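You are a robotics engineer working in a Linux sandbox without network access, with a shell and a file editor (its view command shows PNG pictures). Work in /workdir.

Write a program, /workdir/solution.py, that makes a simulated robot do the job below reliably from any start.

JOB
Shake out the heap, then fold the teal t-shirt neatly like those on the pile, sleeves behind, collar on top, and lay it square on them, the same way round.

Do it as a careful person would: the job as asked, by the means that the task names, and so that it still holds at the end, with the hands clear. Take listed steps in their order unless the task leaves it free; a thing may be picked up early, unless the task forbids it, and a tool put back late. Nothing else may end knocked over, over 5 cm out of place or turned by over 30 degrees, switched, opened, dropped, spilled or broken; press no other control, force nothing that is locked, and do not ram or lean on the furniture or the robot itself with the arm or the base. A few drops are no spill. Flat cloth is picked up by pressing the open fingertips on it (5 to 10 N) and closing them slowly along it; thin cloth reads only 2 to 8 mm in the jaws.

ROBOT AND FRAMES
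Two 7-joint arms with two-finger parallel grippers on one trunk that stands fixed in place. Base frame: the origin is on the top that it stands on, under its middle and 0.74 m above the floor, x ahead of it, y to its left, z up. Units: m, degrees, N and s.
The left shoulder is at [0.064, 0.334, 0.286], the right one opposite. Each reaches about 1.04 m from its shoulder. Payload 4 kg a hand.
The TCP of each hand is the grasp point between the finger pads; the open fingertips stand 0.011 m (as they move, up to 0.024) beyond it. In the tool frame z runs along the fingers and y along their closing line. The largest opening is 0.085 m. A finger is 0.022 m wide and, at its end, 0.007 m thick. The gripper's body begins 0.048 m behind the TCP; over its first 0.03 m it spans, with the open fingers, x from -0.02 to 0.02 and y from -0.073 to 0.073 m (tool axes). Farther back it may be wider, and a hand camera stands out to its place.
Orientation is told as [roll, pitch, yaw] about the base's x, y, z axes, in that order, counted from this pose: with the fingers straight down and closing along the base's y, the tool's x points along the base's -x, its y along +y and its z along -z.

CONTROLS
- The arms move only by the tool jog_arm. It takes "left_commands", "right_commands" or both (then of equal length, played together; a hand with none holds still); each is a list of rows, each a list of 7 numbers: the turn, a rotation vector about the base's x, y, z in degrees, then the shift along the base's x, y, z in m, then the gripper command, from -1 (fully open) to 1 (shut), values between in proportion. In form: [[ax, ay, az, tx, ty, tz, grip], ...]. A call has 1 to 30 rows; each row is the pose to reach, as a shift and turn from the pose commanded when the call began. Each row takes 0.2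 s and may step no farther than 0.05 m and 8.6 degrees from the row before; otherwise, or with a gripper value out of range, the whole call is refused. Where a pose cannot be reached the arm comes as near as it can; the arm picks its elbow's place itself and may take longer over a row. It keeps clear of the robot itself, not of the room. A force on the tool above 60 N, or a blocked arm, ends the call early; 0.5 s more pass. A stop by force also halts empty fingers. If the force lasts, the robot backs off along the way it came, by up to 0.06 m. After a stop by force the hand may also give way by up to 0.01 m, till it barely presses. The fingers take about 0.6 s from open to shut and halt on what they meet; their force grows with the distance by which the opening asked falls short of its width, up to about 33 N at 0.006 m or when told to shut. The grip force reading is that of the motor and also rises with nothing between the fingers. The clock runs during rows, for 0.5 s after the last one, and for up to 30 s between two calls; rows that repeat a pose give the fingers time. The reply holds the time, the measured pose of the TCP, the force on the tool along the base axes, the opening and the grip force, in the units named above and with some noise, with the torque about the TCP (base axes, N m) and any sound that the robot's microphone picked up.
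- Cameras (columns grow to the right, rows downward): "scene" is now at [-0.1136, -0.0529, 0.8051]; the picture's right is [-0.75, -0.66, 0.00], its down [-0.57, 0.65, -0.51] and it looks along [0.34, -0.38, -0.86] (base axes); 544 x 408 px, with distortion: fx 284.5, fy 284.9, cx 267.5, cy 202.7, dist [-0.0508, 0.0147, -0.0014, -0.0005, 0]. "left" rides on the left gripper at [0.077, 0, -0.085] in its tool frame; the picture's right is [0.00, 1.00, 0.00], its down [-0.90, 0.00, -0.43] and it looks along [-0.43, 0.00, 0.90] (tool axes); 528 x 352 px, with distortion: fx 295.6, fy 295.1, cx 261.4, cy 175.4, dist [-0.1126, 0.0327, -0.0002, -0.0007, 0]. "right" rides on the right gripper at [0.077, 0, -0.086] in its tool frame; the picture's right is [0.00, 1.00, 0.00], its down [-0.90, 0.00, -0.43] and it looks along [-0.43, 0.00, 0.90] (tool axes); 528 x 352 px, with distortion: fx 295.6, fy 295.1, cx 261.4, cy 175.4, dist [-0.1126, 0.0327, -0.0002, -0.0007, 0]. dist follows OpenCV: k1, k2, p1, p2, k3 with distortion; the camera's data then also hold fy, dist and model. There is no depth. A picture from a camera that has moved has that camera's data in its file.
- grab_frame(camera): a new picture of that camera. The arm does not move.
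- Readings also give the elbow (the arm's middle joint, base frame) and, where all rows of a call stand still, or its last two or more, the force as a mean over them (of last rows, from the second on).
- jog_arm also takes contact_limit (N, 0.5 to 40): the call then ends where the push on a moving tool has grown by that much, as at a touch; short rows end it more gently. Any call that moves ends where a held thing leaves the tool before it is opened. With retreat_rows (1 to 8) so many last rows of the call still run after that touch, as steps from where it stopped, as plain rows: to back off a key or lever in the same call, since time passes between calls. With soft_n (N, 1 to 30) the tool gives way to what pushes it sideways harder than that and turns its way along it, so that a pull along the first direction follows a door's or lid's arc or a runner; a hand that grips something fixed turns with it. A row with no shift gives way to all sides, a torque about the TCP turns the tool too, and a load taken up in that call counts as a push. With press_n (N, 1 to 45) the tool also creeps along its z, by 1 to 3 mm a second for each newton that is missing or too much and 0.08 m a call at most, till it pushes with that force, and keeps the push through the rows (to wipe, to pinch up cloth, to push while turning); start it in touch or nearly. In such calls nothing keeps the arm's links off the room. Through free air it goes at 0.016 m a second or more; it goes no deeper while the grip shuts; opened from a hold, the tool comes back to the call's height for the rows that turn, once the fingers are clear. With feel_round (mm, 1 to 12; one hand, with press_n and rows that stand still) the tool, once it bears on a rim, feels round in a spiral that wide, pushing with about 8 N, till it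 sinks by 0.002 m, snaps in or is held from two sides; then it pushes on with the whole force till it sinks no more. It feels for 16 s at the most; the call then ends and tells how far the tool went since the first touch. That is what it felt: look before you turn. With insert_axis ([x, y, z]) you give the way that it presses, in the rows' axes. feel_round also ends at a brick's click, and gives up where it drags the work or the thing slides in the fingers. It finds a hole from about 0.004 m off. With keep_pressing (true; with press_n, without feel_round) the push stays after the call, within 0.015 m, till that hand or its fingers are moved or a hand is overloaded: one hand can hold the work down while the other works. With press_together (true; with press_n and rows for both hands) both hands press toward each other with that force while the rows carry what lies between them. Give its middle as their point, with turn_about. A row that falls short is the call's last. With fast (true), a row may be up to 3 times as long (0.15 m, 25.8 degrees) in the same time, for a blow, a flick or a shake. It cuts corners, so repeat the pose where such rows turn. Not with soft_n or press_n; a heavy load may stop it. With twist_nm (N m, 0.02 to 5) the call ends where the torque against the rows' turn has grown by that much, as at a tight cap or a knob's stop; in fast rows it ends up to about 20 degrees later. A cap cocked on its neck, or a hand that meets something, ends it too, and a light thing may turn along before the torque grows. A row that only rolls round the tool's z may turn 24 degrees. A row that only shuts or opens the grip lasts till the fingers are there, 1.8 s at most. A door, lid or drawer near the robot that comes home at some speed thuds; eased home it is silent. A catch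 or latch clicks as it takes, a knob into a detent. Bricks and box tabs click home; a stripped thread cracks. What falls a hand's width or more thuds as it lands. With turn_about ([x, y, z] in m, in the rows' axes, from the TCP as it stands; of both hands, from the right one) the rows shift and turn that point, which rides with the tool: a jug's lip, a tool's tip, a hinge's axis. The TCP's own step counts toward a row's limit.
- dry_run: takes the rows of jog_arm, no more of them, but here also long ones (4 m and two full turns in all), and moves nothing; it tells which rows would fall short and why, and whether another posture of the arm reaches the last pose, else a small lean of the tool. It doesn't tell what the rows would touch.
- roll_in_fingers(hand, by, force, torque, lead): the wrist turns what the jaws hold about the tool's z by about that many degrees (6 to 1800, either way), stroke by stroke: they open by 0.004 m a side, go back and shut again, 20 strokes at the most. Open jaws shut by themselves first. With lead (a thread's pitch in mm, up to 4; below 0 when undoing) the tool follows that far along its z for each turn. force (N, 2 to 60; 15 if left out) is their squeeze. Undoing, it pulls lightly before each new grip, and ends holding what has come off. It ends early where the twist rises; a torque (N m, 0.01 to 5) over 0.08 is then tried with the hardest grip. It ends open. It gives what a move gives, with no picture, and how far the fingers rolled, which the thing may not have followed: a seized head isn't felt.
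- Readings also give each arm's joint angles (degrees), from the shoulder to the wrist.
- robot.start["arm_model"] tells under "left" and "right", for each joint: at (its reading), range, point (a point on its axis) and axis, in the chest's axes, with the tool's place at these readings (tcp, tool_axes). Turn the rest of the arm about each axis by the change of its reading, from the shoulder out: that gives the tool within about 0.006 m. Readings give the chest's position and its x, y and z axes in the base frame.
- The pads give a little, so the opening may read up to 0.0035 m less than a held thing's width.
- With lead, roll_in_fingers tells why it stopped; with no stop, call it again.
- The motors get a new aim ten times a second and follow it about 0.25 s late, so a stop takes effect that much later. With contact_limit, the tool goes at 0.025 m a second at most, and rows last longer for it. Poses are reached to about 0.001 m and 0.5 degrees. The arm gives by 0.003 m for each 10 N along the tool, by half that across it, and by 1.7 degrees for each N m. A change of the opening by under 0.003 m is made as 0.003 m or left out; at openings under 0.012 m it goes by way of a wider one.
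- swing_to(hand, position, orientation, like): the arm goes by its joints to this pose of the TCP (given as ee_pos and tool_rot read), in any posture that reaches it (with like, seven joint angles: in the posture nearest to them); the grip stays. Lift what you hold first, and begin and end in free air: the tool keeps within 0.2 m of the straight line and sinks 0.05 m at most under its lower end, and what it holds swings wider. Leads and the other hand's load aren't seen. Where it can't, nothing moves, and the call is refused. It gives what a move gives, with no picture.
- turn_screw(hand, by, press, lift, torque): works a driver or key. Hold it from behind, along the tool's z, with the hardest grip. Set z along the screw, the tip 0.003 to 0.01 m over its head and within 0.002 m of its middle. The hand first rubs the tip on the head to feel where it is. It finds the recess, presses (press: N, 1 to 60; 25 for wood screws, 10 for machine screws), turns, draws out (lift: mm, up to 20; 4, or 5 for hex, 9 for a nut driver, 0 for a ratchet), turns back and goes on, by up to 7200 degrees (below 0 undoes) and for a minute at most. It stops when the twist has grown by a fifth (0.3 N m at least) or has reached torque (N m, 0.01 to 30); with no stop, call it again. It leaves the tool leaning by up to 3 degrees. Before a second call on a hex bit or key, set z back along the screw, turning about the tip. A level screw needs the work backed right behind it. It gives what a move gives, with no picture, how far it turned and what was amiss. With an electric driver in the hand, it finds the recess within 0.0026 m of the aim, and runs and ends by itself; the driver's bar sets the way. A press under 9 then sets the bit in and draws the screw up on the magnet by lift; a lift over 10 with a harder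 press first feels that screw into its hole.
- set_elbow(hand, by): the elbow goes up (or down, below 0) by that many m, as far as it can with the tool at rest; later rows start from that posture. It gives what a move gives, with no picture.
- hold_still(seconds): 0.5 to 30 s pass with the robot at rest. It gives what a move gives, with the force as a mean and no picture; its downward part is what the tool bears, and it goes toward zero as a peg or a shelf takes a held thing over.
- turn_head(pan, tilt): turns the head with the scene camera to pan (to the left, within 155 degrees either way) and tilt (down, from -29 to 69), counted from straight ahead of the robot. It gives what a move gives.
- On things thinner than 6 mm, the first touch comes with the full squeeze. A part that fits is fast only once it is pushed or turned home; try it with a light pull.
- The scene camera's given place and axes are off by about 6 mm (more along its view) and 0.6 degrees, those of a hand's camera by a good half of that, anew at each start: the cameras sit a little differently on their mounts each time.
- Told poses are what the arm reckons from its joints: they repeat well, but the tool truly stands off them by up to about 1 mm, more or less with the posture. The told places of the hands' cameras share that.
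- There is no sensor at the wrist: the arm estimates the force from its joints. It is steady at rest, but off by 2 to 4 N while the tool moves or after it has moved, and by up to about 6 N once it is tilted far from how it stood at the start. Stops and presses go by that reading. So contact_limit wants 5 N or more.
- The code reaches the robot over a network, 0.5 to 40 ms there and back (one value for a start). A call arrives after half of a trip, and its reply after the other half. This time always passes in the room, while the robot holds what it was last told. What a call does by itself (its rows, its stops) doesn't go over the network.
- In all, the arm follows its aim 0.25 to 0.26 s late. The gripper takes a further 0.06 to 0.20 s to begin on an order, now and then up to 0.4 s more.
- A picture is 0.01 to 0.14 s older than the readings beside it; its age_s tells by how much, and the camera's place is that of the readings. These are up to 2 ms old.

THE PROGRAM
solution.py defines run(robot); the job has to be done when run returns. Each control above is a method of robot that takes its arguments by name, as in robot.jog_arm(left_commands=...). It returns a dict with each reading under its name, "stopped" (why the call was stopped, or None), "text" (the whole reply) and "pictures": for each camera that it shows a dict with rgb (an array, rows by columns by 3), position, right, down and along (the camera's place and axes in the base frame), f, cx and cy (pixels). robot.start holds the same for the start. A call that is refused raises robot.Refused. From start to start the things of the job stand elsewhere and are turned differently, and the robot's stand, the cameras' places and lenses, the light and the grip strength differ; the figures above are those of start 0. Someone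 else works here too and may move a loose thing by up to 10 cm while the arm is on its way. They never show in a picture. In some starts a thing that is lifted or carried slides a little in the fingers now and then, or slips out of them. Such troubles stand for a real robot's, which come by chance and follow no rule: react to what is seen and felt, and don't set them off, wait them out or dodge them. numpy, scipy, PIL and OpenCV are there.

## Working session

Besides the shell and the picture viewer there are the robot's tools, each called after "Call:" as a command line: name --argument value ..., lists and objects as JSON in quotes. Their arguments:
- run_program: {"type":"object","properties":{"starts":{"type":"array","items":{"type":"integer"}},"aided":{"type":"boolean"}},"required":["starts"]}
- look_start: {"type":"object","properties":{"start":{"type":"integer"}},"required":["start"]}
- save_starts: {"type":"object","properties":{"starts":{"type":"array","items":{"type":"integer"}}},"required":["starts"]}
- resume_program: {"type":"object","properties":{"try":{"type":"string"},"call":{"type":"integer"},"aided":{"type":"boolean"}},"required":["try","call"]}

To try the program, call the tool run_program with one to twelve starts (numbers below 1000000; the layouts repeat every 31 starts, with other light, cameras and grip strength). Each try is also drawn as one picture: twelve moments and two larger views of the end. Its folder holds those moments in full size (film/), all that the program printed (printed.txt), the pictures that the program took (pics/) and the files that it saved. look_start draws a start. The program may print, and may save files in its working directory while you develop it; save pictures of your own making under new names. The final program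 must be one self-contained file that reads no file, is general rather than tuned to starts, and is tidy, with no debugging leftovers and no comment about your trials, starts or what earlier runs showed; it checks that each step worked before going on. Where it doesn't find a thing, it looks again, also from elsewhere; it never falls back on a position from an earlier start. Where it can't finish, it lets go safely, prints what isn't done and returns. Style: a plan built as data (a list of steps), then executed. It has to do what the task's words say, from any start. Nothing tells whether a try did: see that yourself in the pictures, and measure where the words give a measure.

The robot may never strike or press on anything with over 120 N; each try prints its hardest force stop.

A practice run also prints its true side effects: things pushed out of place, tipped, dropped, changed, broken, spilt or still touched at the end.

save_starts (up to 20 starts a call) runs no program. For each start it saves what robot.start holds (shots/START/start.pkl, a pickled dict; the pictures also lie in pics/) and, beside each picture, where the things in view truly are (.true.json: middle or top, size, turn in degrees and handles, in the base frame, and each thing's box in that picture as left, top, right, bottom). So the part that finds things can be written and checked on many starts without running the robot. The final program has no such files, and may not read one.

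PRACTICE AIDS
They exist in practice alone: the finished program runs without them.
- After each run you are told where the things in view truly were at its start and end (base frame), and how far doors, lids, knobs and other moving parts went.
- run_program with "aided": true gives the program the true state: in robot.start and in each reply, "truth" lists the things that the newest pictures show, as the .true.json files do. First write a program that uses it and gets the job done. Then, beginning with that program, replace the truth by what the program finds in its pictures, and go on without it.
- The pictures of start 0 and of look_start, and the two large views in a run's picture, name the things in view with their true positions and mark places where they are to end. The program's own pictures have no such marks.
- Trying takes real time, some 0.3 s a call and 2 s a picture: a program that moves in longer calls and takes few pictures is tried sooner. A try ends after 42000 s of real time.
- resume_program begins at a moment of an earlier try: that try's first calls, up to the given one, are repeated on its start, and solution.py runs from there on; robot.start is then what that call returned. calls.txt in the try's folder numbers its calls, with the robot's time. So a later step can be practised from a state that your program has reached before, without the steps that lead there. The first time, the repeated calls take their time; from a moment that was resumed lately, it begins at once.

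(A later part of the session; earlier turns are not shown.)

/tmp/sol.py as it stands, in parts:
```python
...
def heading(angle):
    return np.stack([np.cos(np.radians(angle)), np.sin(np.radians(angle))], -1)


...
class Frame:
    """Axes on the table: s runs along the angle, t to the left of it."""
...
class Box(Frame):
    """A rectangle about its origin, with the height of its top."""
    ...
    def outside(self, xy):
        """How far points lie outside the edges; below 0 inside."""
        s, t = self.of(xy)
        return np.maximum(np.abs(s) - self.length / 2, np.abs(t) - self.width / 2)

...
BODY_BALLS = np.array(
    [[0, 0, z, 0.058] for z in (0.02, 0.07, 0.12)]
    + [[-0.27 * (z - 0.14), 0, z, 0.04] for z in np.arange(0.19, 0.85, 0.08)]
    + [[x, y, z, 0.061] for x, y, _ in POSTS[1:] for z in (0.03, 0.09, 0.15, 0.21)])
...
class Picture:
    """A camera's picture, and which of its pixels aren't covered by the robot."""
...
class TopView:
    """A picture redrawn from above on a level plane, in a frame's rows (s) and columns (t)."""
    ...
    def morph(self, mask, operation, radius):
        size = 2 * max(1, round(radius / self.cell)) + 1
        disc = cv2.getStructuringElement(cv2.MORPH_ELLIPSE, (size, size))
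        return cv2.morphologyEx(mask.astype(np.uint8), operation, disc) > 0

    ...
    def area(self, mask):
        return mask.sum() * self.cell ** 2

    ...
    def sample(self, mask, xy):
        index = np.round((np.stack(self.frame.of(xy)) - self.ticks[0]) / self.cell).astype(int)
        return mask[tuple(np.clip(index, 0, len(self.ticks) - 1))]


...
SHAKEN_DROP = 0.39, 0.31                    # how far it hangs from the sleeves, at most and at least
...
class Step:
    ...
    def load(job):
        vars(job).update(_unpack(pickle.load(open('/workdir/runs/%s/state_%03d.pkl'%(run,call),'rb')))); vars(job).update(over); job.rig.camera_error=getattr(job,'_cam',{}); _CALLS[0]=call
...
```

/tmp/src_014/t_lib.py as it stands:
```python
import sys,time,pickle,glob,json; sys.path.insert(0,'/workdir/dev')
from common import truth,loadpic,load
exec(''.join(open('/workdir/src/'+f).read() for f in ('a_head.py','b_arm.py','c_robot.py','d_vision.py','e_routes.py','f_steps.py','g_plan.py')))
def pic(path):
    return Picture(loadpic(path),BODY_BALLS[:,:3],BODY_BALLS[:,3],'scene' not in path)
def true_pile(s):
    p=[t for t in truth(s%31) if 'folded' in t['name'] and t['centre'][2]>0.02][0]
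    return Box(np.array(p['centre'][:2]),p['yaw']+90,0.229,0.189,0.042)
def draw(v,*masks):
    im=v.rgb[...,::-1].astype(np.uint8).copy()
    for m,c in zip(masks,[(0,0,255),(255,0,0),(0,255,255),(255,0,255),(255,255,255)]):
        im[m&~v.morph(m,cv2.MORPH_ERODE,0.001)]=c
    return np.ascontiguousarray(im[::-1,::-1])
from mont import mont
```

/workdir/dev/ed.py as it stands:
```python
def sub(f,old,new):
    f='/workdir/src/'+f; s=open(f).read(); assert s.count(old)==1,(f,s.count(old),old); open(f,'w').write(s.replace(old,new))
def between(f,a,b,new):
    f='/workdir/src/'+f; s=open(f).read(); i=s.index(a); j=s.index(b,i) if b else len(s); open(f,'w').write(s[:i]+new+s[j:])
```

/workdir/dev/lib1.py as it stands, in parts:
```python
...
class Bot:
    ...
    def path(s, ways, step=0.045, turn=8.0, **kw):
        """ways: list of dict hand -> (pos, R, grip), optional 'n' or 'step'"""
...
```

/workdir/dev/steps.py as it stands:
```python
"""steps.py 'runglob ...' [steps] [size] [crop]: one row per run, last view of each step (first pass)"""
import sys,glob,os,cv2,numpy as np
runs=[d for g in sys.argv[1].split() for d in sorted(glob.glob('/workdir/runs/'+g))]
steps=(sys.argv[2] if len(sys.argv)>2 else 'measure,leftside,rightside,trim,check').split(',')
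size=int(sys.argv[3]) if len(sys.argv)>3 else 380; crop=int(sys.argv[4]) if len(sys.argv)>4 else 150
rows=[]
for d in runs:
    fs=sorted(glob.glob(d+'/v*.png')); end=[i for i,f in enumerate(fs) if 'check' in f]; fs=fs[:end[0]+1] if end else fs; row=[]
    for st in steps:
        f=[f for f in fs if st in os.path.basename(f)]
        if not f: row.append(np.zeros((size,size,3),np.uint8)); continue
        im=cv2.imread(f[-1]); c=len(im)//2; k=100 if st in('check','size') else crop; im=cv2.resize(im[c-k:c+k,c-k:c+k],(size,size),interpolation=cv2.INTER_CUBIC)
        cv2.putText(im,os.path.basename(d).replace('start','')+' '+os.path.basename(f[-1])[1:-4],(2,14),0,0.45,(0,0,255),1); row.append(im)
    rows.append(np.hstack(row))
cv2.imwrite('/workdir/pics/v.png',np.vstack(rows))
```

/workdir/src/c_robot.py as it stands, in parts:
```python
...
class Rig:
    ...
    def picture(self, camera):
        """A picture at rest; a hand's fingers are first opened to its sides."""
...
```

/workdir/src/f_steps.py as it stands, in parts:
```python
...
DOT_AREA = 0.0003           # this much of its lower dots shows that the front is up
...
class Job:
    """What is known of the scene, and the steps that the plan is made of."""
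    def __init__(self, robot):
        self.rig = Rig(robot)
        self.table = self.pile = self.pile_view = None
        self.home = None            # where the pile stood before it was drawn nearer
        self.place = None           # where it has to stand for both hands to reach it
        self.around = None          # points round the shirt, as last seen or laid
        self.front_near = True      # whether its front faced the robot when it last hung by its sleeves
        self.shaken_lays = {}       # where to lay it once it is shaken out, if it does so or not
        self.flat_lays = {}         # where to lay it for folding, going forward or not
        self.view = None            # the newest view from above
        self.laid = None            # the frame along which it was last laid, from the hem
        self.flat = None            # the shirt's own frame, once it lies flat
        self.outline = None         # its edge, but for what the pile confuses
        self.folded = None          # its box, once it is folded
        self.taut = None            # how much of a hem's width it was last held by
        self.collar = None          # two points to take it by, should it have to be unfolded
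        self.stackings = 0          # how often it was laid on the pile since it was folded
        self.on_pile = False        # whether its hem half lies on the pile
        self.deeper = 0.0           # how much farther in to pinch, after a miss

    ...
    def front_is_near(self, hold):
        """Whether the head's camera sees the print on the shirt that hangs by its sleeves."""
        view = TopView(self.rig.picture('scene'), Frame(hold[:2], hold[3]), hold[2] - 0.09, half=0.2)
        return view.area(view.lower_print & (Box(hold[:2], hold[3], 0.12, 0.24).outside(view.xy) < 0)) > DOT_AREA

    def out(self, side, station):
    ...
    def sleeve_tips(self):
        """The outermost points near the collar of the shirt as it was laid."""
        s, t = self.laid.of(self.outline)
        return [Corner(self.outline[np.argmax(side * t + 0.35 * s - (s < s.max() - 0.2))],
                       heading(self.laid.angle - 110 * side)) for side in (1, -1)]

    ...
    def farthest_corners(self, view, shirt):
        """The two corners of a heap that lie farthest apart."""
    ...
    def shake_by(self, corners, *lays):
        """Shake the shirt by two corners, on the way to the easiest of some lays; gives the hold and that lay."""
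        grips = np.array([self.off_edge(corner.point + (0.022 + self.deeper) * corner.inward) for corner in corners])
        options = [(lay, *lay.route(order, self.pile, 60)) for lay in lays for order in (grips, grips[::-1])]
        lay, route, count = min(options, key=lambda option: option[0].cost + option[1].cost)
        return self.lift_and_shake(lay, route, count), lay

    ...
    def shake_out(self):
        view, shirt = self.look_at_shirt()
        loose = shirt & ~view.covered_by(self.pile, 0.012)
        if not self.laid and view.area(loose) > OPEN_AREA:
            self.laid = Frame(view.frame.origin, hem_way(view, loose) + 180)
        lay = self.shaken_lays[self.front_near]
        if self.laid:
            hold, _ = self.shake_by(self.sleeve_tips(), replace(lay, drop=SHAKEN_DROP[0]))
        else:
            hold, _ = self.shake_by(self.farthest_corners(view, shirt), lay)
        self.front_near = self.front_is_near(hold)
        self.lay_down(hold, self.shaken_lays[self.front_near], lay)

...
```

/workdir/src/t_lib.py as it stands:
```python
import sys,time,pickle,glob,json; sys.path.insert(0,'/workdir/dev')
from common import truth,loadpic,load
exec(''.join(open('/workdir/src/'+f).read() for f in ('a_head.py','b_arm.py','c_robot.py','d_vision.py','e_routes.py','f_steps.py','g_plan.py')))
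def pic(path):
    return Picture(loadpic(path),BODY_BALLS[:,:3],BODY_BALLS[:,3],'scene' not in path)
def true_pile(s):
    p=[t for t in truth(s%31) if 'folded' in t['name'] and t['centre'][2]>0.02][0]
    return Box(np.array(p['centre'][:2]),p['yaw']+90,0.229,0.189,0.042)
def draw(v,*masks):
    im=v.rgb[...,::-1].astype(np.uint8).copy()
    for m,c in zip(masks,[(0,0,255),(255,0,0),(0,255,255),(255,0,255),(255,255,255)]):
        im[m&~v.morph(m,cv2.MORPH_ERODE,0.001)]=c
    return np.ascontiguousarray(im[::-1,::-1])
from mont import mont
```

View /workdir/pics/v.png

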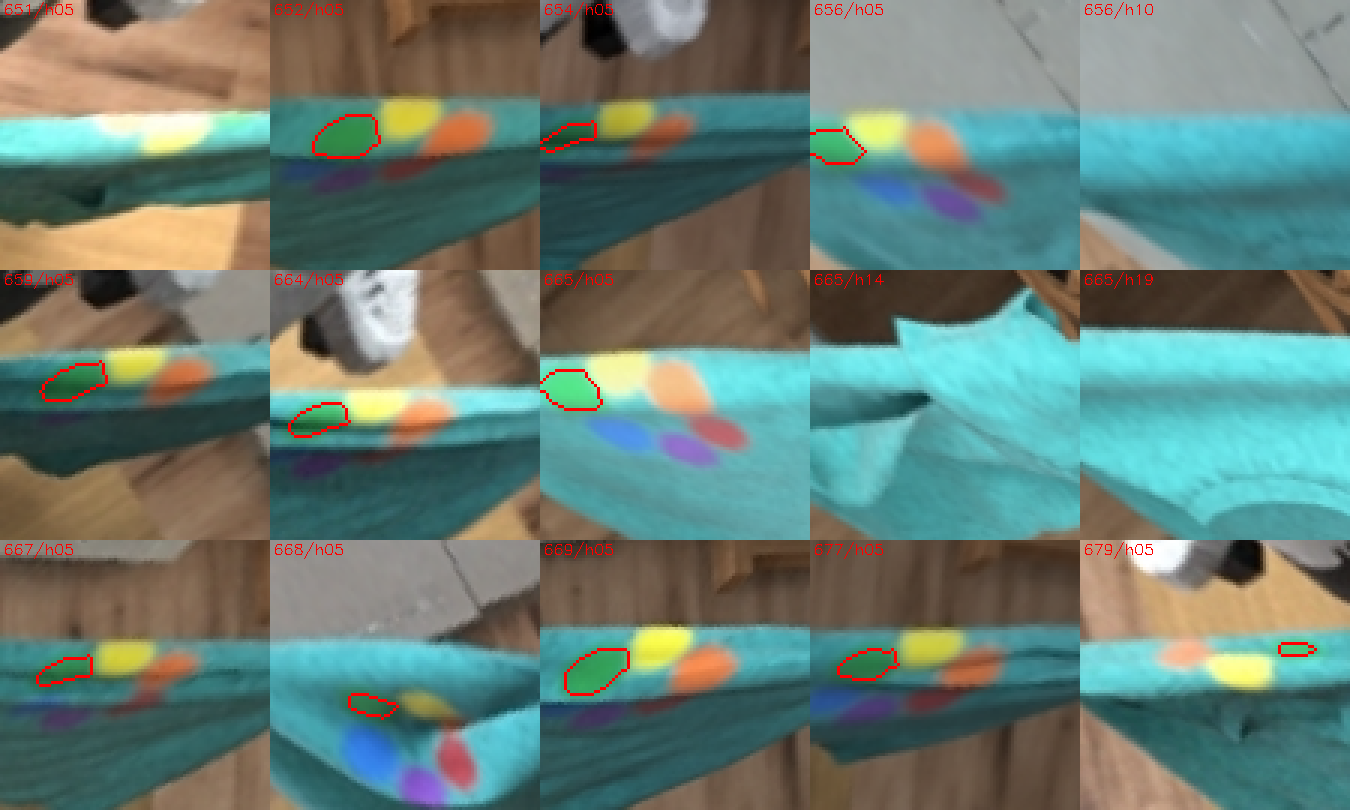

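```bash
cd /workdir/src; cat > /tmp/e.py <<'E'
import sys; sys.path.insert(0,'/workdir/dev')
from ed import *
sub('f_steps.py','''        """Whether the head's camera sees the print on the shirt that hangs by its sleeves."""
        view = TopView(self.rig.picture('scene'), Frame(hold[:2], hold[3]), hold[2] - 0.09, half=0.2)
        return view.area(view.lower_print & (Box(hold[:2], hold[3], 0.12, 0.24).outside(view.xy) < 0)) > DOT_AREA
''','''        """Whether the shirt that hangs by its sleeves shows its print's green dot with the yellow one to the right."""
        ridge = Box(hold[:2], hold[3], 0.08, 0.24)
        view = TopView(self.rig.picture('scene'), ridge, hold[2] - 0.035, half=0.15)
        yellowish = (view.green_over_blue > 0.25) & (ridge.outside(view.xy) < 0)
        green = view.morph(yellowish & (view.green_over_red > 0.35), cv2.MORPH_OPEN, 0.002)
        to_the_right = view.xy[green] + 0.025 * heading(ridge.angle - 90)
        return view.area(view.sample(yellowish & (view.green_over_red < 0.2), to_the_right)) > DOT_AREA / 4
''')
sub('f_steps.py','''            hold, _ = self.shake_by(self.sleeve_tips(), replace(lay, drop=SHAKEN_DROP[0]))
        else:
            hold, _ = self.shake_by(self.farthest_corners(view, shirt), lay)
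        self.front_near = self.front_is_near(hold)
''','''            hold, _ = self.shake_by(self.sleeve_tips(), replace(lay, drop=SHAKEN_DROP[0]))
        else:
            hold, _ = self.shake_by(self.farthest_corners(view, shirt), lay)
            self.front_near = self.front_is_near(hold)
''')
sub('f_steps.py',"# whether its front faced the robot when it last hung by its sleeves","# whether its front faces the robot when it hangs by its sleeves")
E
python3 /tmp/e.py
cat > ../dev/fn.py <<'E'
from t_lib import *
class R: pass
for f in sorted(glob.glob('../runs/%s/h*.pkl'%sys.argv[1])):
    d,hold,poses=pickle.load(open(f,'rb'))
    j=R(); j.rig=R(); j.rig.picture=lambda c:Picture(d,BODY_BALLS[:,:3],BODY_BALLS[:,3],False)
    print(f[17:24],Job.front_is_near(j,hold))
E
PYTHONPATH=.:../dev:$PYTHONPATH python3 ../dev/fn.py '037_*'; grep -E "STEP|TROUBLE|pinched|regrip|outline|route" ../runs/037_start659/log.txt | cut -c1-190 | sed -n '12,60p'; cat c_robot.py | sed -n '/def pinch/,/def feel_height/p'
```

```text
651/h05 False
652/h05 True
654/h05 True
656/h05 True
656/h10 False
659/h05 True
664/h05 True
665/h05 True
665/h14 False
665/h19 False
667/h05 True
668/h05 True
669/h05 True
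677/h05 True
679/h05 False
 189.4  1314    route 4.2 l at [0.313, 0.176] yaw 332 lean 0/30 r at [0.546, 0.051] yaw 332 lean 0/11
 205.9  1432    pinched l w0.0036 g21 z0.026 F[-2.6, 0.5, 8.8] r w0.0036 g20 z0.026 F[-1.3, -0.9, 7.4]
 221.9  1730 STEP measure after call 73
 241.3  1746    outline s -0.0 0.437 0.03:-124/106 0.06:-180/166 0.12:-190/202 0.18:-165/205 0.24:-158/161 0.30:-158/160 0.36:-160/156 0.40:-165/157
 241.3  1746 STEP left side after call 83
 241.3  1746    route 3.1 r at [0.141, 0.204] yaw 20 lean 12/36 l at [0.44, 0.276] yaw 20 lean 0/35
 254.8  1804    pinched l w0.0024 g20 z0.026 F[-2.0, 1.0, 9.3] r w0.0053 g9 z0.028 F[-1.8, -1.6, 8.3]
 270.3  1915    outline s 0.001 0.445 0.03:-122/78 0.06:-180/76 0.12:-190/76 0.18:-164/75 0.24:-158/74 0.30:-158/80 0.36:-160/80 0.40:-164/82
 270.3  1915 STEP right side after call 97
 270.3  1915    route 1.4 r at [0.267, -0.145] yaw 20 lean 0/29 l at [0.535, -0.021] yaw 20 lean 0/35
 288.4  1988    pinched l w0.0027 g21 z0.027 F[-0.4, -1.1, 3.5] r w0.0027 g21 z0.028 F[0.1, -1.2, 7.2]
 304.2  2075    outline s 0.001 0.445 0.03:-84/78 0.06:-84/77 0.12:-82/76 0.18:-82/74 0.24:-82/74 0.30:-82/79 0.36:-82/80 0.40:-81/80
 304.2  2075 STEP trim after call 111
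 304.2  2075    outline s -0.0 0.445 0.03:-77/85 0.06:-78/84 0.12:-77/81 0.18:-78/78 0.24:-79/77 0.30:-80/81 0.36:-81/81 0.40:-82/80
 304.2  2075 STEP half after call 111
 304.2  2075    outline s 0.0 0.444 0.03:-79/83 0.06:-80/81 0.12:-78/80 0.18:-79/77 0.24:-79/77 0.30:-80/81 0.36:-80/82 0.40:-80/81
 304.2  2075    route 12.1 l at [0.108, 0.06] yaw 80 lean 0/11 r at [0.15, -0.066] yaw 290 lean 0/22
 332.0  2148 TROUBLE the left hand caught no cloth -> None l w0.0000 g17 z0.028 F[-0.1, -1.5, 6.8] r w0.0044 g21 z0.028 F[0.4, 1.7, 7.3]
 335.5  2205 STEP half after call 121
 335.5  2205    outline s -0.0 0.444 0.03:-79/83 0.06:-80/81 0.12:-78/80 0.18:-79/77 0.24:-79/77 0.30:-80/81 0.36:-80/82 0.40:-80/81
 335.5  2205    route 11.5 l at [0.113, 0.062] yaw 80 lean 0/11 r at [0.155, -0.064] yaw 290 lean 0/22
 348.7  2276    pinched l w0.0041 g21 z0.028 F[-1.1, -1.0, 6.2] r w0.0077 g12 z0.028 F[0.8, 2.0, 8.6]
 355.4  2401 STEP fetch after call 131
 359.1  2405 STEP size after call 134
 368.3  2412 STEP stack after call 138
 368.3  2412    route 14.8 l at [0.377, 0.139] yaw 118 lean 15/46 r at [0.433, 0.033] yaw 118 lean 26/40
 386.8  2502    pinched l w0.0071 g20 z0.034 F[-1.4, 1.2, 5.3] r w0.0080 g19 z0.034 F[-1.1, -0.2, 7.1]
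 401.9  2805 STEP check after call 150
 418.5  2818 STEP clear after call 159
    def pinch(self, route, firm=True):
        """Come down from a route's first keys, press the fingertips on the cloth and close."""
        above = {hand: poses + np.r_[0.04 * UP, 0, 0, 0] for hand, poses in route.poses.items()}
        try:
            self.follow(replace(route, poses=above), 1, 2)
            self.follow(route, 1, 2, contact_limit=BUMP)
        except Trouble as trouble:
            raise Missed(str(trouble)) from trouble
        commands = {}
        for hand, keys in route.keys.items():
            shut = [[0, 0, 0, *keys[1].slide.tolist(), 0, 1]] * (2 if keys[1].slide.any() else 1)
            commands[hand + '_commands'] = [[0] * 6 + [grip_command(keys[1].gap)]] * 3 + shut
            self.gap[hand] = 0.0
        self.call('jog_arm', **commands, press_n=PRESS)
        for rise in (0.004, 0.001, 0.0):
            weak = [hand for hand in route.keys if firm and self.state[hand + '_gripper_force'] < FIRM_GRIP]
            if weak:
                self.work_fingers(weak, [0.0, 0.011, 0.0], rise)
        for hand in route.keys:
            if not self.holds(hand):
                raise Missed(f'the {hand} hand caught no cloth')

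    def feel_height(self, xy):
```

```bash
cd /workdir/src; grep -B1 -A8 "STEP half" ../runs/037_start659/log.txt | cut -c1-170 | head -14; echo; for f in ../runs/03[3-7]_*/log.txt; do awk -v f=${f:8:12} '/STEP half/{h=1;n=0} /STEP (fetch|top|size|unfold)/{h=0} h&&/route/{r=$0} h&&/regrip/{n++} h&&/pinched|TROUBLE/{sub(/.*route/,"",r); gsub(/F\[[^]]*\]/,""); print f,n,r,$3,$4,$5,$6,$7,$8,$9,$10,$11}' $f; done | cut -c1-190
```

```text
 304.2  2075    outline s -0.0 0.445 0.03:-77/85 0.06:-78/84 0.12:-77/81 0.18:-78/78 0.24:-79/77 0.30:-80/81 0.36:-81/81 0.40:-82/80
 304.2  2075 STEP half after call 111
 304.2  2075    outline s 0.0 0.444 0.03:-79/83 0.06:-80/81 0.12:-78/80 0.18:-79/77 0.24:-79/77 0.30:-80/81 0.36:-80/82 0.40:-80/81
 304.2  2075    route 12.1 l at [0.108, 0.06] yaw 80 lean 0/11 r at [0.15, -0.066] yaw 290 lean 0/22
 325.3  2089    shift left 0.004
 326.0  2090    shift right 0.006
 332.0  2148 TROUBLE the left hand caught no cloth -> None l w0.0000 g17 z0.028 F[-0.1, -1.5, 6.8] r w0.0044 g21 z0.028 F[0.4, 1.7, 7.3]
 332.0  2148    on 9.99
 335.5  2205 STEP half after call 121
 335.5  2205    outline s -0.0 0.444 0.03:-79/83 0.06:-80/81 0.12:-78/80 0.18:-79/77 0.24:-79/77 0.30:-80/81 0.36:-80/82 0.40:-80/81
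 335.5  2205    route 11.5 l at [0.113, 0.062] yaw 80 lean 0/11 r at [0.155, -0.064] yaw 290 lean 0/22
 341.0  2210    shift left 0.011
 342.3  2212    shift right 0.011
 348.7  2276    pinched l w0.0041 g21 z0.028 F[-1.1, -1.0, 6.2] r w0.0077 g12 z0.028 F[0.8, 2.0, 8.6]

033_start534 0  10.0 l at [0.109, 0.061] yaw 76 lean 0/11 r at [0.154, -0.06] yaw 301 lean 6/11 pinched l w0.0032 g45 z0.028 r w0.0037 g45 z0.028
033_start535 0  10.5 l at [0.108, 0.056] yaw 78 lean 0/11 r at [0.16, -0.064] yaw 303 lean 6/11 pinched l w0.0028 g36 z0.028 r w0.0035 g37 z0.029
033_start536 0  19.1 r at [0.564, 0.263] yaw -78 lean 24/35 l at [0.467, 0.356] yaw -78 lean 6/11 TROUBLE the right hand caught no cloth -> None
033_start536 1  18.3 r at [0.56, 0.259] yaw -78 lean 24/35 l at [0.463, 0.352] yaw -78 lean 6/11 pinched l w0.0044 g26 z0.028 r w0.0044 g22 z0.029
033_start537 0  10.4 l at [0.115, 0.082] yaw 73 lean 6/11 r at [0.139, -0.041] yaw 298 lean 6/11 pinched l w0.0025 g43 z0.027 r w0.0031 g44 z0.029
033_start539 1  9.3 l at [0.122, 0.102] yaw 73 lean 6/11 r at [0.154, -0.018] yaw 298 lean 12/22 pinched l w0.0032 g36 z0.028 r w0.0032 g35 z0.031
033_start540 0  11.2 l at [0.167, -0.02] yaw 302 lean 6/22 r at [0.23, -0.138] yaw 302 lean 30/30 pinched l w0.0043 g23 z0.028 r w0.0035 g39 z0.029
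033_start544 1  6.3 l at [0.152, 0.073] yaw 89 lean 0/11 r at [0.156, -0.055] yaw 299 lean 6/11 pinched l w0.0039 g34 z0.031 r w0.0039 g35 z0.029
033_start547 1  11.9 l at [0.1, 0.084] yaw 71 lean 6/11 r at [0.124, -0.04] yaw 296 lean 6/11 pinched l w0.0032 g23 z0.030 r w0.0040 g23 z0.029
033_start550 0  9.7 l at [0.117, 0.046] yaw 74 lean 6/11 r at [0.155, -0.076] yaw 284 lean 0/11 pinched l w0.0029 g23 z0.029 r w0.0040 g34 z0.028
033_start551 1  8.6 l at [0.136, 0.053] yaw 77 lean 0/11 r at [0.179, -0.07] yaw 302 lean 6/11 pinched l w0.0032 g8 z0.029 r w0.0045 g26 z0.028
033_start552 0  10.3 l at [0.105, 0.07] yaw 73 lean 0/11 r at [0.138, -0.052] yaw 298 lean 6/11 pinched l w0.0033 g25 z0.027 r w0.0045 g24 z0.028
033_start554 1  8.0 l at [0.152, 0.085] yaw 96 lean 0/11 r at [0.197, -0.036] yaw 291 lean 6/22 pinched l w0.0029 g11 z0.031 r w0.0023 g45 z0.029
034_start559 0  9.9 l at [0.261, 0.083] yaw 44 lean 18/35 r at [0.155, 0.0] yaw 44 lean 12/12 pinched l w0.0043 g23 z0.030 r w0.0041 g23 z0.029
034_start562 0  11.3 l at [0.263, 0.05] yaw 53 lean 18/22 r at [0.184, -0.056] yaw 53 lean 6/22 pinched l w0.0035 g31 z0.028 r w0.0040 g31 z0.028
034_start563 1  5.8 l at [0.237, 0.079] yaw 106 lean 6/11 r at [0.244, -0.053] yaw 286 lean 0/35 pinched l w0.0035 g32 z0.029 r w0.0032 g14 z0.030
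034_start565 0  9.8 l at [0.119, 0.082] yaw 86 lean 0/11 r at [0.125, -0.045] yaw 296 lean 6/11 pinched l w0.0021 g35 z0.029 r w0.0032 g34 z0.028
034_start566 0  11.7 l at [0.106, 0.087] yaw 76 lean 6/11 r at [0.129, -0.036] yaw 301 lean 6/11 pinched l w0.0027 g27 z0.028 r w0.0032 g27 z0.028
034_start570 0  9.7 l at [0.126, 0.099] yaw 87 lean 6/11 r at [0.152, -0.03] yaw 297 lean 6/11 pinched l w0.0017 g37 z0.028 r w0.0032 g37 z0.029
034_start570 0  24.6 l at [0.137, 0.193] yaw 61 lean 30/30 r at [0.133, 0.072] yaw 286 lean 24/24 pinched l w0.0036 g37 z0.028 r w0.0032 g32 z0.030
034_start571 1  10.2 l at [0.148, 0.031] yaw 82 lean 6/11 r at [0.185, -0.081] yaw 292 lean 0/22 pinched l w0.0019 g24 z0.029 r w0.0038 g24 z0.029
034_start577 0  9.5 r at [0.569, -0.263] yaw 236 lean 0/22 l at [0.613, -0.149] yaw 446 lean 12/18 pinched l w0.0032 g42 z0.028 r w0.0036 g42 z0.028
034_start577 0  13.6 r at [0.543, -0.292] yaw 228 lean 0/35 l at [0.596, -0.182] yaw 438 lean 18/24 pinched l w0.0036 g42 z0.029 r w0.0032 g40 z0.028
034_start579 1  9.1 l at [0.282, 0.077] yaw 51 lean 18/22 r at [0.198, -0.025] yaw 51 lean 6/12 pinched l w0.0032 g21 z0.028 r w0.0038 g21 z0.030
034_start585 0  6.7 l at [0.154, 0.075] yaw 94 lean 0/11 r at [0.205, -0.038] yaw 289 lean 6/22 TROUBLE the left hand caught no cloth -> None
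034_start585 0  6.3 l at [0.16, 0.077] yaw 94 lean 0/11 r at [0.21, -0.036] yaw 289 lean 6/22 pinched l w0.0036 g26 z0.029 r w0.0044 g26 z0.028
034_start586 0  15.1 r at [0.593, -0.213] yaw 262 lean 0/35 l at [0.622, -0.092] yaw 442 lean 12/35 pinched l w0.0027 g29 z0.029 r w0.0032 g29 z0.028
034_start587 0  30.3 r at [0.455, -0.327] yaw 382 lean 12/12 l at [0.552, -0.266] yaw 427 lean 30/35 pinched l w0.0029 g33 z0.029 r w0.0035 g34 z0.029
035_start589 0  19.9 r at [0.488, -0.334] yaw 379 lean 0/22 l at [0.572, -0.241] yaw 439 lean 24/35 TROUBLE the right hand caught no cloth -> None
035_start589 0  19.3 r at [0.483, -0.33] yaw 424 lean 12/12 l at [0.567, -0.237] yaw 439 lean 24/50 pinched l w0.0046 g24 z0.030 r w0.0049 g16 z0.028
035_start591 0  12.9 l at [0.295, 0.035] yaw 42 lean 24/35 r at [0.196, -0.02] yaw 42 lean 12/12 pinched l w0.0029 g29 z0.026 r w0.0033 g28 z0.028
035_start592 0  14.3 l at [0.192, 0.118] yaw 36 lean 30/35 r at [0.115, 0.026] yaw 51 lean 0/11 pinched l w0.0024 g37 z0.029 r w0.0044 g23 z0.029
035_start595 0  9.2 l at [0.307, 0.121] yaw 45 lean 12/22 r at [0.208, 0.03] yaw 45 lean 18/22 pinched l w0.0039 g30 z0.028 r w0.0036 g31 z0.030
035_start600 1  13.3 l at [0.213, 0.046] yaw 45 lean 24/35 r at [0.123, -0.042] yaw 45 lean 0/11 pinched l w0.0028 g38 z0.029 r w0.0024 g38 z0.029
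035_start603 1  4.9 l at [0.212, 0.121] yaw 92 lean 0/0 r at [0.178, -0.004] yaw 272 lean 6/22 pinched l w0.0033 g37 z0.028 r w0.0041 g13 z0.029
035_start603 0  29.0 r at [0.31, -0.16] yaw 180 lean 6/50 l at [0.428, -0.118] yaw 390 lean 6/35 pinched l w0.0030 g37 z0.029 r w0.0030 g37 z0.028
035_start604 0  8.3 r at [0.572, -0.222] yaw 241 lean 0/22 l at [0.621, -0.099] yaw 451 lean 12/12 pinched l w0.0032 g26 z0.029 r w0.0036 g26 z0.028
035_start606 0  11.7 l at [0.112, 0.054] yaw 79 lean 0/11 r at [0.142, -0.059] yaw 304 lean 6/22 pinched l w0.0023 g42 z0.028 r w0.0036 g44 z0.028
035_start607 0  11.1 l at [0.294, 0.085] yaw 43 lean 24/35 r at [0.203, 0.004] yaw 43 lean 12/12 pinched l w0.0032 g30 z0.029 r w0.0024 g33 z0.029
035_start614 0  10.2 l at [0.106, 0.086] yaw 74 lean 6/11 r at [0.142, -0.039] yaw 299 lean 6/11 pinched l w0.0031 g35 z0.028 r w0.0037 g35 z0.028
035_start615 1  10.3 l at [0.243, 0.083] yaw 50 lean 18/22 r at [0.161, -0.02] yaw 50 lean 6/12 pinched l w0.0040 g13 z0.031 r w0.0048 g12 z0.028
036_start646 0  10.9 l at [0.218, 0.077] yaw 53 lean 18/35 r at [0.142, -0.034] yaw 53 lean 6/6 pinched l w0.0032 g34 z0.029 r w0.0035 g33 z0.028
036_start647 0  6.6 l at [0.146, 0.085] yaw 92 lean 0/11 r at [0.189, -0.04] yaw 287 lean 6/22 TROUBLE the left hand caught no cloth -> None
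036_start647 0  6.1 l at [0.152, 0.087] yaw 92 lean 0/11 r at [0.195, -0.038] yaw 287 lean 6/22 pinched l w0.0059 g14 z0.028 r w0.0050 g22 z0.028
037_start651 0  19.2 r at [0.48, -0.323] yaw 387 lean 6/11 l at [0.577, -0.239] yaw 432 lean 24/30 pinched l w0.0032 g36 z0.030 r w0.0023 g36 z0.029
037_start652 3  11.3 r at [0.272, 0.084] yaw 42 lean 6/11 l at [0.173, -0.001] yaw 222 lean 24/35 pinched l w0.0035 g32 z0.030 r w0.0027 g3 z0.030
037_start654 1  16.6 l at [0.187, 0.094] yaw 39 lean 30/35 r at [0.113, 0.006] yaw 39 lean 0/11 pinched l w0.0031 g38 z0.029 r w0.0040 g13 z0.030
037_start656 0  5.8 l at [0.175, 0.042] yaw 94 lean 6/11 r at [0.216, -0.083] yaw 289 lean 0/22 pinched l w0.0025 g20 z0.028 r w0.0040 g21 z0.029
037_start659 0  12.1 l at [0.108, 0.06] yaw 80 lean 0/11 r at [0.15, -0.066] yaw 290 lean 0/22 TROUBLE the left hand caught no cloth -> None
037_start659 0  11.5 l at [0.113, 0.062] yaw 80 lean 0/11 r at [0.155, -0.064] yaw 290 lean 0/22 pinched l w0.0041 g21 z0.028 r w0.0077 g12 z0.028
037_start664 3  8.6 l at [0.162, 0.033] yaw 81 lean 6/11 r at [0.208, -0.089] yaw 291 lean 0/22 pinched l w0.0041 g13 z0.030 r w0.0041 g7 z0.030
037_start665 3  7.6 l at [0.162, 0.108] yaw 89 lean 6/11 r at [0.16, -0.02] yaw 269 lean 6/11 pinched l w0.0019 g0 z0.030 r w0.0029 g7 z0.031
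037_start667 0  9.3 l at [0.304, 0.063] yaw 41 lean 18/22 r at [0.189, 0.0] yaw 41 lean 12/12 pinched l w0.0027 g40 z0.028 r w0.0027 g41 z0.029
037_start668 0  6.0 l at [0.16, 0.062] yaw 93 lean 0/11 r at [0.2, -0.066] yaw 288 lean 6/22 pinched l w0.0031 g44 z0.028 r w0.0035 g44 z0.029
037_start669 0  11.3 l at [0.256, 0.091] yaw 47 lean 24/35 r at [0.171, 0.006] yaw 47 lean 12/12 pinched l w0.0037 g29 z0.029 r w0.0037 g18 z0.029
037_start677 0  10.5 l at [0.239, 0.075] yaw 50 lean 24/35 r at [0.158, -0.02] yaw 50 lean 6/11 pinched l w0.0032 g42 z0.029 r w0.0048 g28 z0.028
037_start679 0  12.1 r at [0.546, -0.291] yaw 229 lean 0/22 l at [0.609, -0.18] yaw 439 lean 18/24 pinched l w0.0032 g43 z0.029 r w0.0025 g42 z0.029
```

```bash
cd /workdir/src; cat ../dev/ends.py | head -30; PYTHONPATH=.:../dev:$PYTHONPATH python3 ../dev/ends.py '03[3-7]_*' | cut -c1-170
```

```text
"""table folds: size before the carry, edges after it (against the measured pile)"""
from t_state import *
from t_state import _unpack
G={}
for d in sorted(sum([glob.glob('/workdir/runs/'+g) for g in sys.argv[1:]],[])):
    r=os.path.basename(d); lay=int(r.split('start')[1])%31
    try:
        T=open(d+'/log.txt').read()
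        m=re.search(r'STEP check.*?STEP \S+ after call (\d+)',T,re.S)
        a=state(r,'stack'); b=Job.__new__(Job); vars(b).update(_unpack(pickle.load(open(d+'/state_%03d.pkl'%int(m[1]),'rb'))))
        v=b.view; s,t=b.pile.of(v.outline(b.folded_in(v,b.pile.origin))); res=eval(re.search(r'RESULT (.*)',T)[1])
    except Exception as e: continue
    kind='B' if a.on_pile else 'D' if lay==14 else 'F' if wrap(a.pile.angle-a.folded.angle)<0 else 'K'
    H=T[:T.index('STEP stack')]; H=H[H.rindex('STEP half'):]; w=re.search(r'pinched l w(\S+) .*? r w(\S+)',H); strip=float(re.search(r'outline s \S+ (\S+)',H)[1])
    pr=a.view.locate(a.pile_view,a.folded)[0]
    row=1000*np.array([a.pile.length,a.pile.width,strip,float(w[1]),float(w[2]),a.folded.length,a.folded.of(pr.origin)[0]+a.folded.length/2,s.min(),s.max(),res[1]-s.min(),t[s>0].max(),t[s>0].min(),t[s<-0.07].max(),t[s<-0.07].min(),res[2],res[3]/1000]); G.setdefault(kind,[]).append(row)
    print(kind,r.replace('start',''),'L%2d'%lay,'pile %3.0f %3.0f strip %3.0f w %3.1f %3.1f len %3.0f pr %3.0f | s %4.0f %3.0f pr %3.0f sh %3.0f %4.0f fold %3.0f %4.0f aside %3.0f turn %2.0f'%tuple(row))
np.set_printoptions(linewidth=200,suppress=True)
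for k,v in G.items(): print(k+'~',len(v),np.median(v,0).round(),'\n'+k+'~ sd',np.std(v,0).round())
F 033_534 L 7 pile 217 183 strip 440 w 3.2 3.7 len 233 pr 131 | s -118 114 pr 120 sh 100 -110 fold  79 -100 aside  -0 turn  0
F 033_535 L 8 pile 221 188 strip 443 w 2.8 3.5 len 231 pr 128 | s -124 106 pr 118 sh  88 -116 fold  80 -106 aside  -4 turn -2
K 033_536 L 9 pile 219 184 strip 450 w 4.4 4.4 len 225 pr 136 | s -104 124 pr 118 sh 102  -96 fold  92  -86 aside  16 turn  3
F 033_537 L10 pile 215 180 strip 433 w 2.5 3.1 len 226 pr 117 | s -116 101 pr 102 sh 102  -88 fold  82  -84 aside   6 turn  4
F 033_539 L12 pile 220 186 strip 437 w 3.2 3.2 len 232 pr 134 | s -118 116 pr 125 sh 100 -106 fold  82  -83 aside   7 turn  0
F 033_540 L13 pile 220 184 strip 442 w 4.3 3.5 len 214 pr 129 | s -110 112 pr 106 sh 132  -98 fold  88  -86 aside   0 turn  1
F 033_544 L17 pile 216 184 strip 425 w 3.9 3.9 len 229 pr 129 | s -120 105 pr 114 sh 100 -104 fold  82  -82 aside -18 turn -6
F 033_547 L20 pile 219 185 strip 447 w 3.2 4.0 len 228 pr 126 | s -132 103 pr 112 sh 104  -88 fold  90  -80 aside   8 turn  4
F 033_550 L23 pile 218 183 strip 434 w 2.9 4.0 len 215 pr 120 | s -114 102 pr 104 sh  88  -94 fold  76  -84 aside   0 turn  0
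F 033_551 L24 pile 219 184 strip 442 w 3.2 4.5 len 225 pr 124 | s -116 102 pr 104 sh 100 -106 fold  84  -88 aside   4 turn  1
F 033_552 L25 pile 219 184 strip 444 w 3.3 4.5 len 237 pr 128 | s -126 102 pr 110 sh 102 -102 fold  84  -90 aside  -2 turn  0
F 033_554 L27 pile 220 185 strip 451 w 2.9 2.3 len 233 pr 121 | s -124 103 pr  98 sh 110 -108 fold  87  -95 aside   2 turn  0
B 034_559 L 1 pile 222 188 strip 416 w 4.3 4.1 len 236 pr 118 | s -120 103 pr 111 sh  94 -118 fold  84 -108 aside   6 turn -1
B 034_562 L 4 pile 221 186 strip 408 w 3.5 4.0 len 235 pr 128 | s -120 119 pr 128 sh  90  -96 fold  96  -82 aside   2 turn -6
F 034_563 L 5 pile 220 186 strip 439 w 3.5 3.2 len 235 pr 132 | s -120 124 pr 133 sh 116  -88 fold 100  -80 aside   4 turn  0
F 034_565 L 7 pile 217 182 strip 427 w 2.1 3.2 len 231 pr 126 | s -120 102 pr 116 sh  96  -96 fold  81  -88 aside  -8 turn  0
F 034_566 L 8 pile 221 185 strip 442 w 2.7 3.2 len 243 pr 135 | s -130 106 pr 124 sh 106  -98 fold  92  -92 aside  -1 turn -7
F 034_570 L12 pile 220 186 strip 438 w 3.6 3.2 len 215 pr 116 | s -110 106 pr 109 sh 112  -88 fold  96  -81 aside   6 turn  0
F 034_571 L13 pile 218 183 strip 440 w 1.9 3.8 len 241 pr 125 | s -126 104 pr 114 sh 108  -96 fold  83  -85 aside -10 turn -4
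K 034_577 L19 pile 215 183 strip 434 w 3.6 3.2 len 223 pr 139 | s -110 108 pr 124 sh  90  -90 fold  82  -78 aside  -2 turn -6
B 034_579 L21 pile 215 180 strip 415 w 3.2 3.8 len 229 pr 118 | s -108 109 pr 110 sh  98  -84 fold  80  -80 aside  12 turn  7
F 034_585 L27 pile 218 185 strip 438 w 3.6 4.4 len 219 pr 132 | s -114 112 pr 114 sh 102 -108 fold  84  -88 aside   6 turn  3
K 034_586 L28 pile 216 185 strip 438 w 2.7 3.2 len 238 pr 139 | s -116 112 pr 129 sh  86  -98 fold  80  -84 aside  -4 turn  0
K 034_587 L29 pile 218 185 strip 439 w 2.9 3.5 len 239 pr 143 | s -119 110 pr 133 sh  90  -90 fold  88  -81 aside  -4 turn -2
K 035_589 L 0 pile 218 184 strip 445 w 4.6 4.9 len 242 pr 155 | s -110 124 pr 144 sh  86  -94 fold  82  -81 aside  -4 turn -2
B 035_591 L 2 pile 217 185 strip 398 w 2.9 3.3 len 231 pr 142 | s -116 123 pr 128 sh 106  -86 fold  86  -86 aside  -4 turn -1
B 035_592 L 3 pile 220 186 strip 407 w 2.4 4.4 len 234 pr 121 | s -122 100 pr 114 sh  88  -92 fold  82  -82 aside   6 turn -3
B 035_595 L 6 pile 220 186 strip 397 w 3.9 3.6 len 236 pr 130 | s -112 111 pr 116 sh  90 -100 fold  89  -88 aside   2 turn -1
B 035_600 L11 pile 222 188 strip 407 w 2.8 2.4 len 239 pr 138 | s -126 109 pr 131 sh  86 -120 fold  82  -94 aside -17 turn -9
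K 035_604 L15 pile 218 186 strip 443 w 3.2 3.6 len 240 pr 148 | s -123 114 pr 137 sh 100  -88 fold  94  -80 aside  14 turn  4
F 035_606 L17 pile 222 189 strip 437 w 2.3 3.6 len 234 pr 133 | s -122 110 pr 120 sh 104  -96 fold  86  -88 aside  -8 turn -3
B 035_607 L18 pile 220 184 strip 400 w 3.2 2.4 len 234 pr 129 | s -120 113 pr 124 sh  86 -100 fold  78  -82 aside -10 turn -7
F 035_614 L25 pile 220 184 strip 446 w 3.1 3.7 len 231 pr 131 | s -126 105 pr 120 sh 108  -90 fold  88  -80 aside   5 turn -2
B 035_615 L26 pile 219 185 strip 400 w 4.0 4.8 len 233 pr 137 | s -120 114 pr 130 sh  98  -88 fold  86  -82 aside  10 turn  2
B 036_646 L26 pile 219 186 strip 406 w 3.2 3.5 len 233 pr 125 | s -115 119 pr 119 sh  89  -96 fold  80  -90 aside  -2 turn  0
F 036_647 L27 pile 220 185 strip 443 w 5.9 5.0 len 237 pr 146 | s -124 124 pr 138 sh  92 -112 fold  82  -92 aside  -2 turn -1
K 037_651 L 0 pile 214 183 strip 447 w 3.2 2.3 len 224 pr 124 | s -120 105 pr 118 sh  84  -98 fold  82  -80 aside  -8 turn -6
B 037_652 L 1 pile 222 188 strip 400 w 3.5 2.7 len 236 pr 144 | s -118 116 pr 130 sh 106  -90 fold  78  -86 aside  20 turn  6
B 037_654 L 3 pile 219 184 strip 398 w 3.1 4.0 len 233 pr 135 | s -106 118 pr 128 sh  86 -102 fold  78  -88 aside  -8 turn -4
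F 037_656 L 5 pile 220 184 strip 445 w 2.5 4.0 len 235 pr 140 | s -120 108 pr 127 sh  94  -98 fold  80  -90 aside  -7 turn  0
F 037_659 L 8 pile 220 184 strip 444 w 4.1 7.7 len 229 pr 161 | s -112 126 pr 151 sh  98  -98 fold  82  -88 aside  -6 turn  0
F 037_664 L13 pile 218 183 strip 435 w 4.1 4.1 len 230 pr 137 | s -112 111 pr 118 sh 116  -86 fold  85  -82 aside  11 turn  5
B 037_667 L16 pile 219 185 strip 405 w 2.7 2.7 len 233 pr 120 | s -122 102 pr 104 sh  98  -86 fold  87  -80 aside   2 turn  1
F 037_668 L17 pile 218 185 strip 438 w 3.1 3.5 len 238 pr 146 | s -120 115 pr 132 sh 108  -94 fold  90  -83 aside  12 turn  1
B 037_669 L18 pile 217 183 strip 400 w 3.7 3.7 len 231 pr 135 | s -112 119 pr 132 sh  86  -86 fold  85  -78 aside  -4 turn -6
B 037_677 L26 pile 220 187 strip 407 w 3.2 4.8 len 236 pr 144 | s -118 117 pr 144 sh  98  -90 fold  88  -82 aside   8 turn -3
K 037_679 L28 pile 219 187 strip 437 w 3.2 2.5 len 233 pr 137 | s -110 111 pr 124 sh  86  -98 fold  78  -90 aside -10 turn -2
F~ 24 [ 219.  184.  440.    3.    4.  231.  130. -120.  106.  117.  102.  -98.   84.  -87.    0.    0.] 
F~ sd [ 2.  2.  6.  1.  1.  8. 10.  6.  7. 12.  9.  8.  5.  6.  7.  3.]
K~ 8 [ 218.  185.  441.    3.    3.  236.  139. -113.  111.  126.   88.  -95.   82.  -81.   -4.   -2.] 
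K~ sd [2. 1. 5. 1. 1. 8. 9. 6. 7. 9. 6. 4. 5. 4. 9. 3.]
B~ 15 [ 220.  186.  405.    3.    4.  234.  130. -118.  114.  128.   90.  -92.   84.  -82.    2.   -1.] 
B~ sd [ 2.  2.  6.  0.  1.  3.  9.  5.  7. 10.  7. 11.  5.  7.  9.  4.]
```

```bash
cd /workdir/dev; python3 steps.py '037_start659 036_start647 034_start585 033_start536 035_start589' measure,rightside,size,check 310 140
```

```text
(no output)
```

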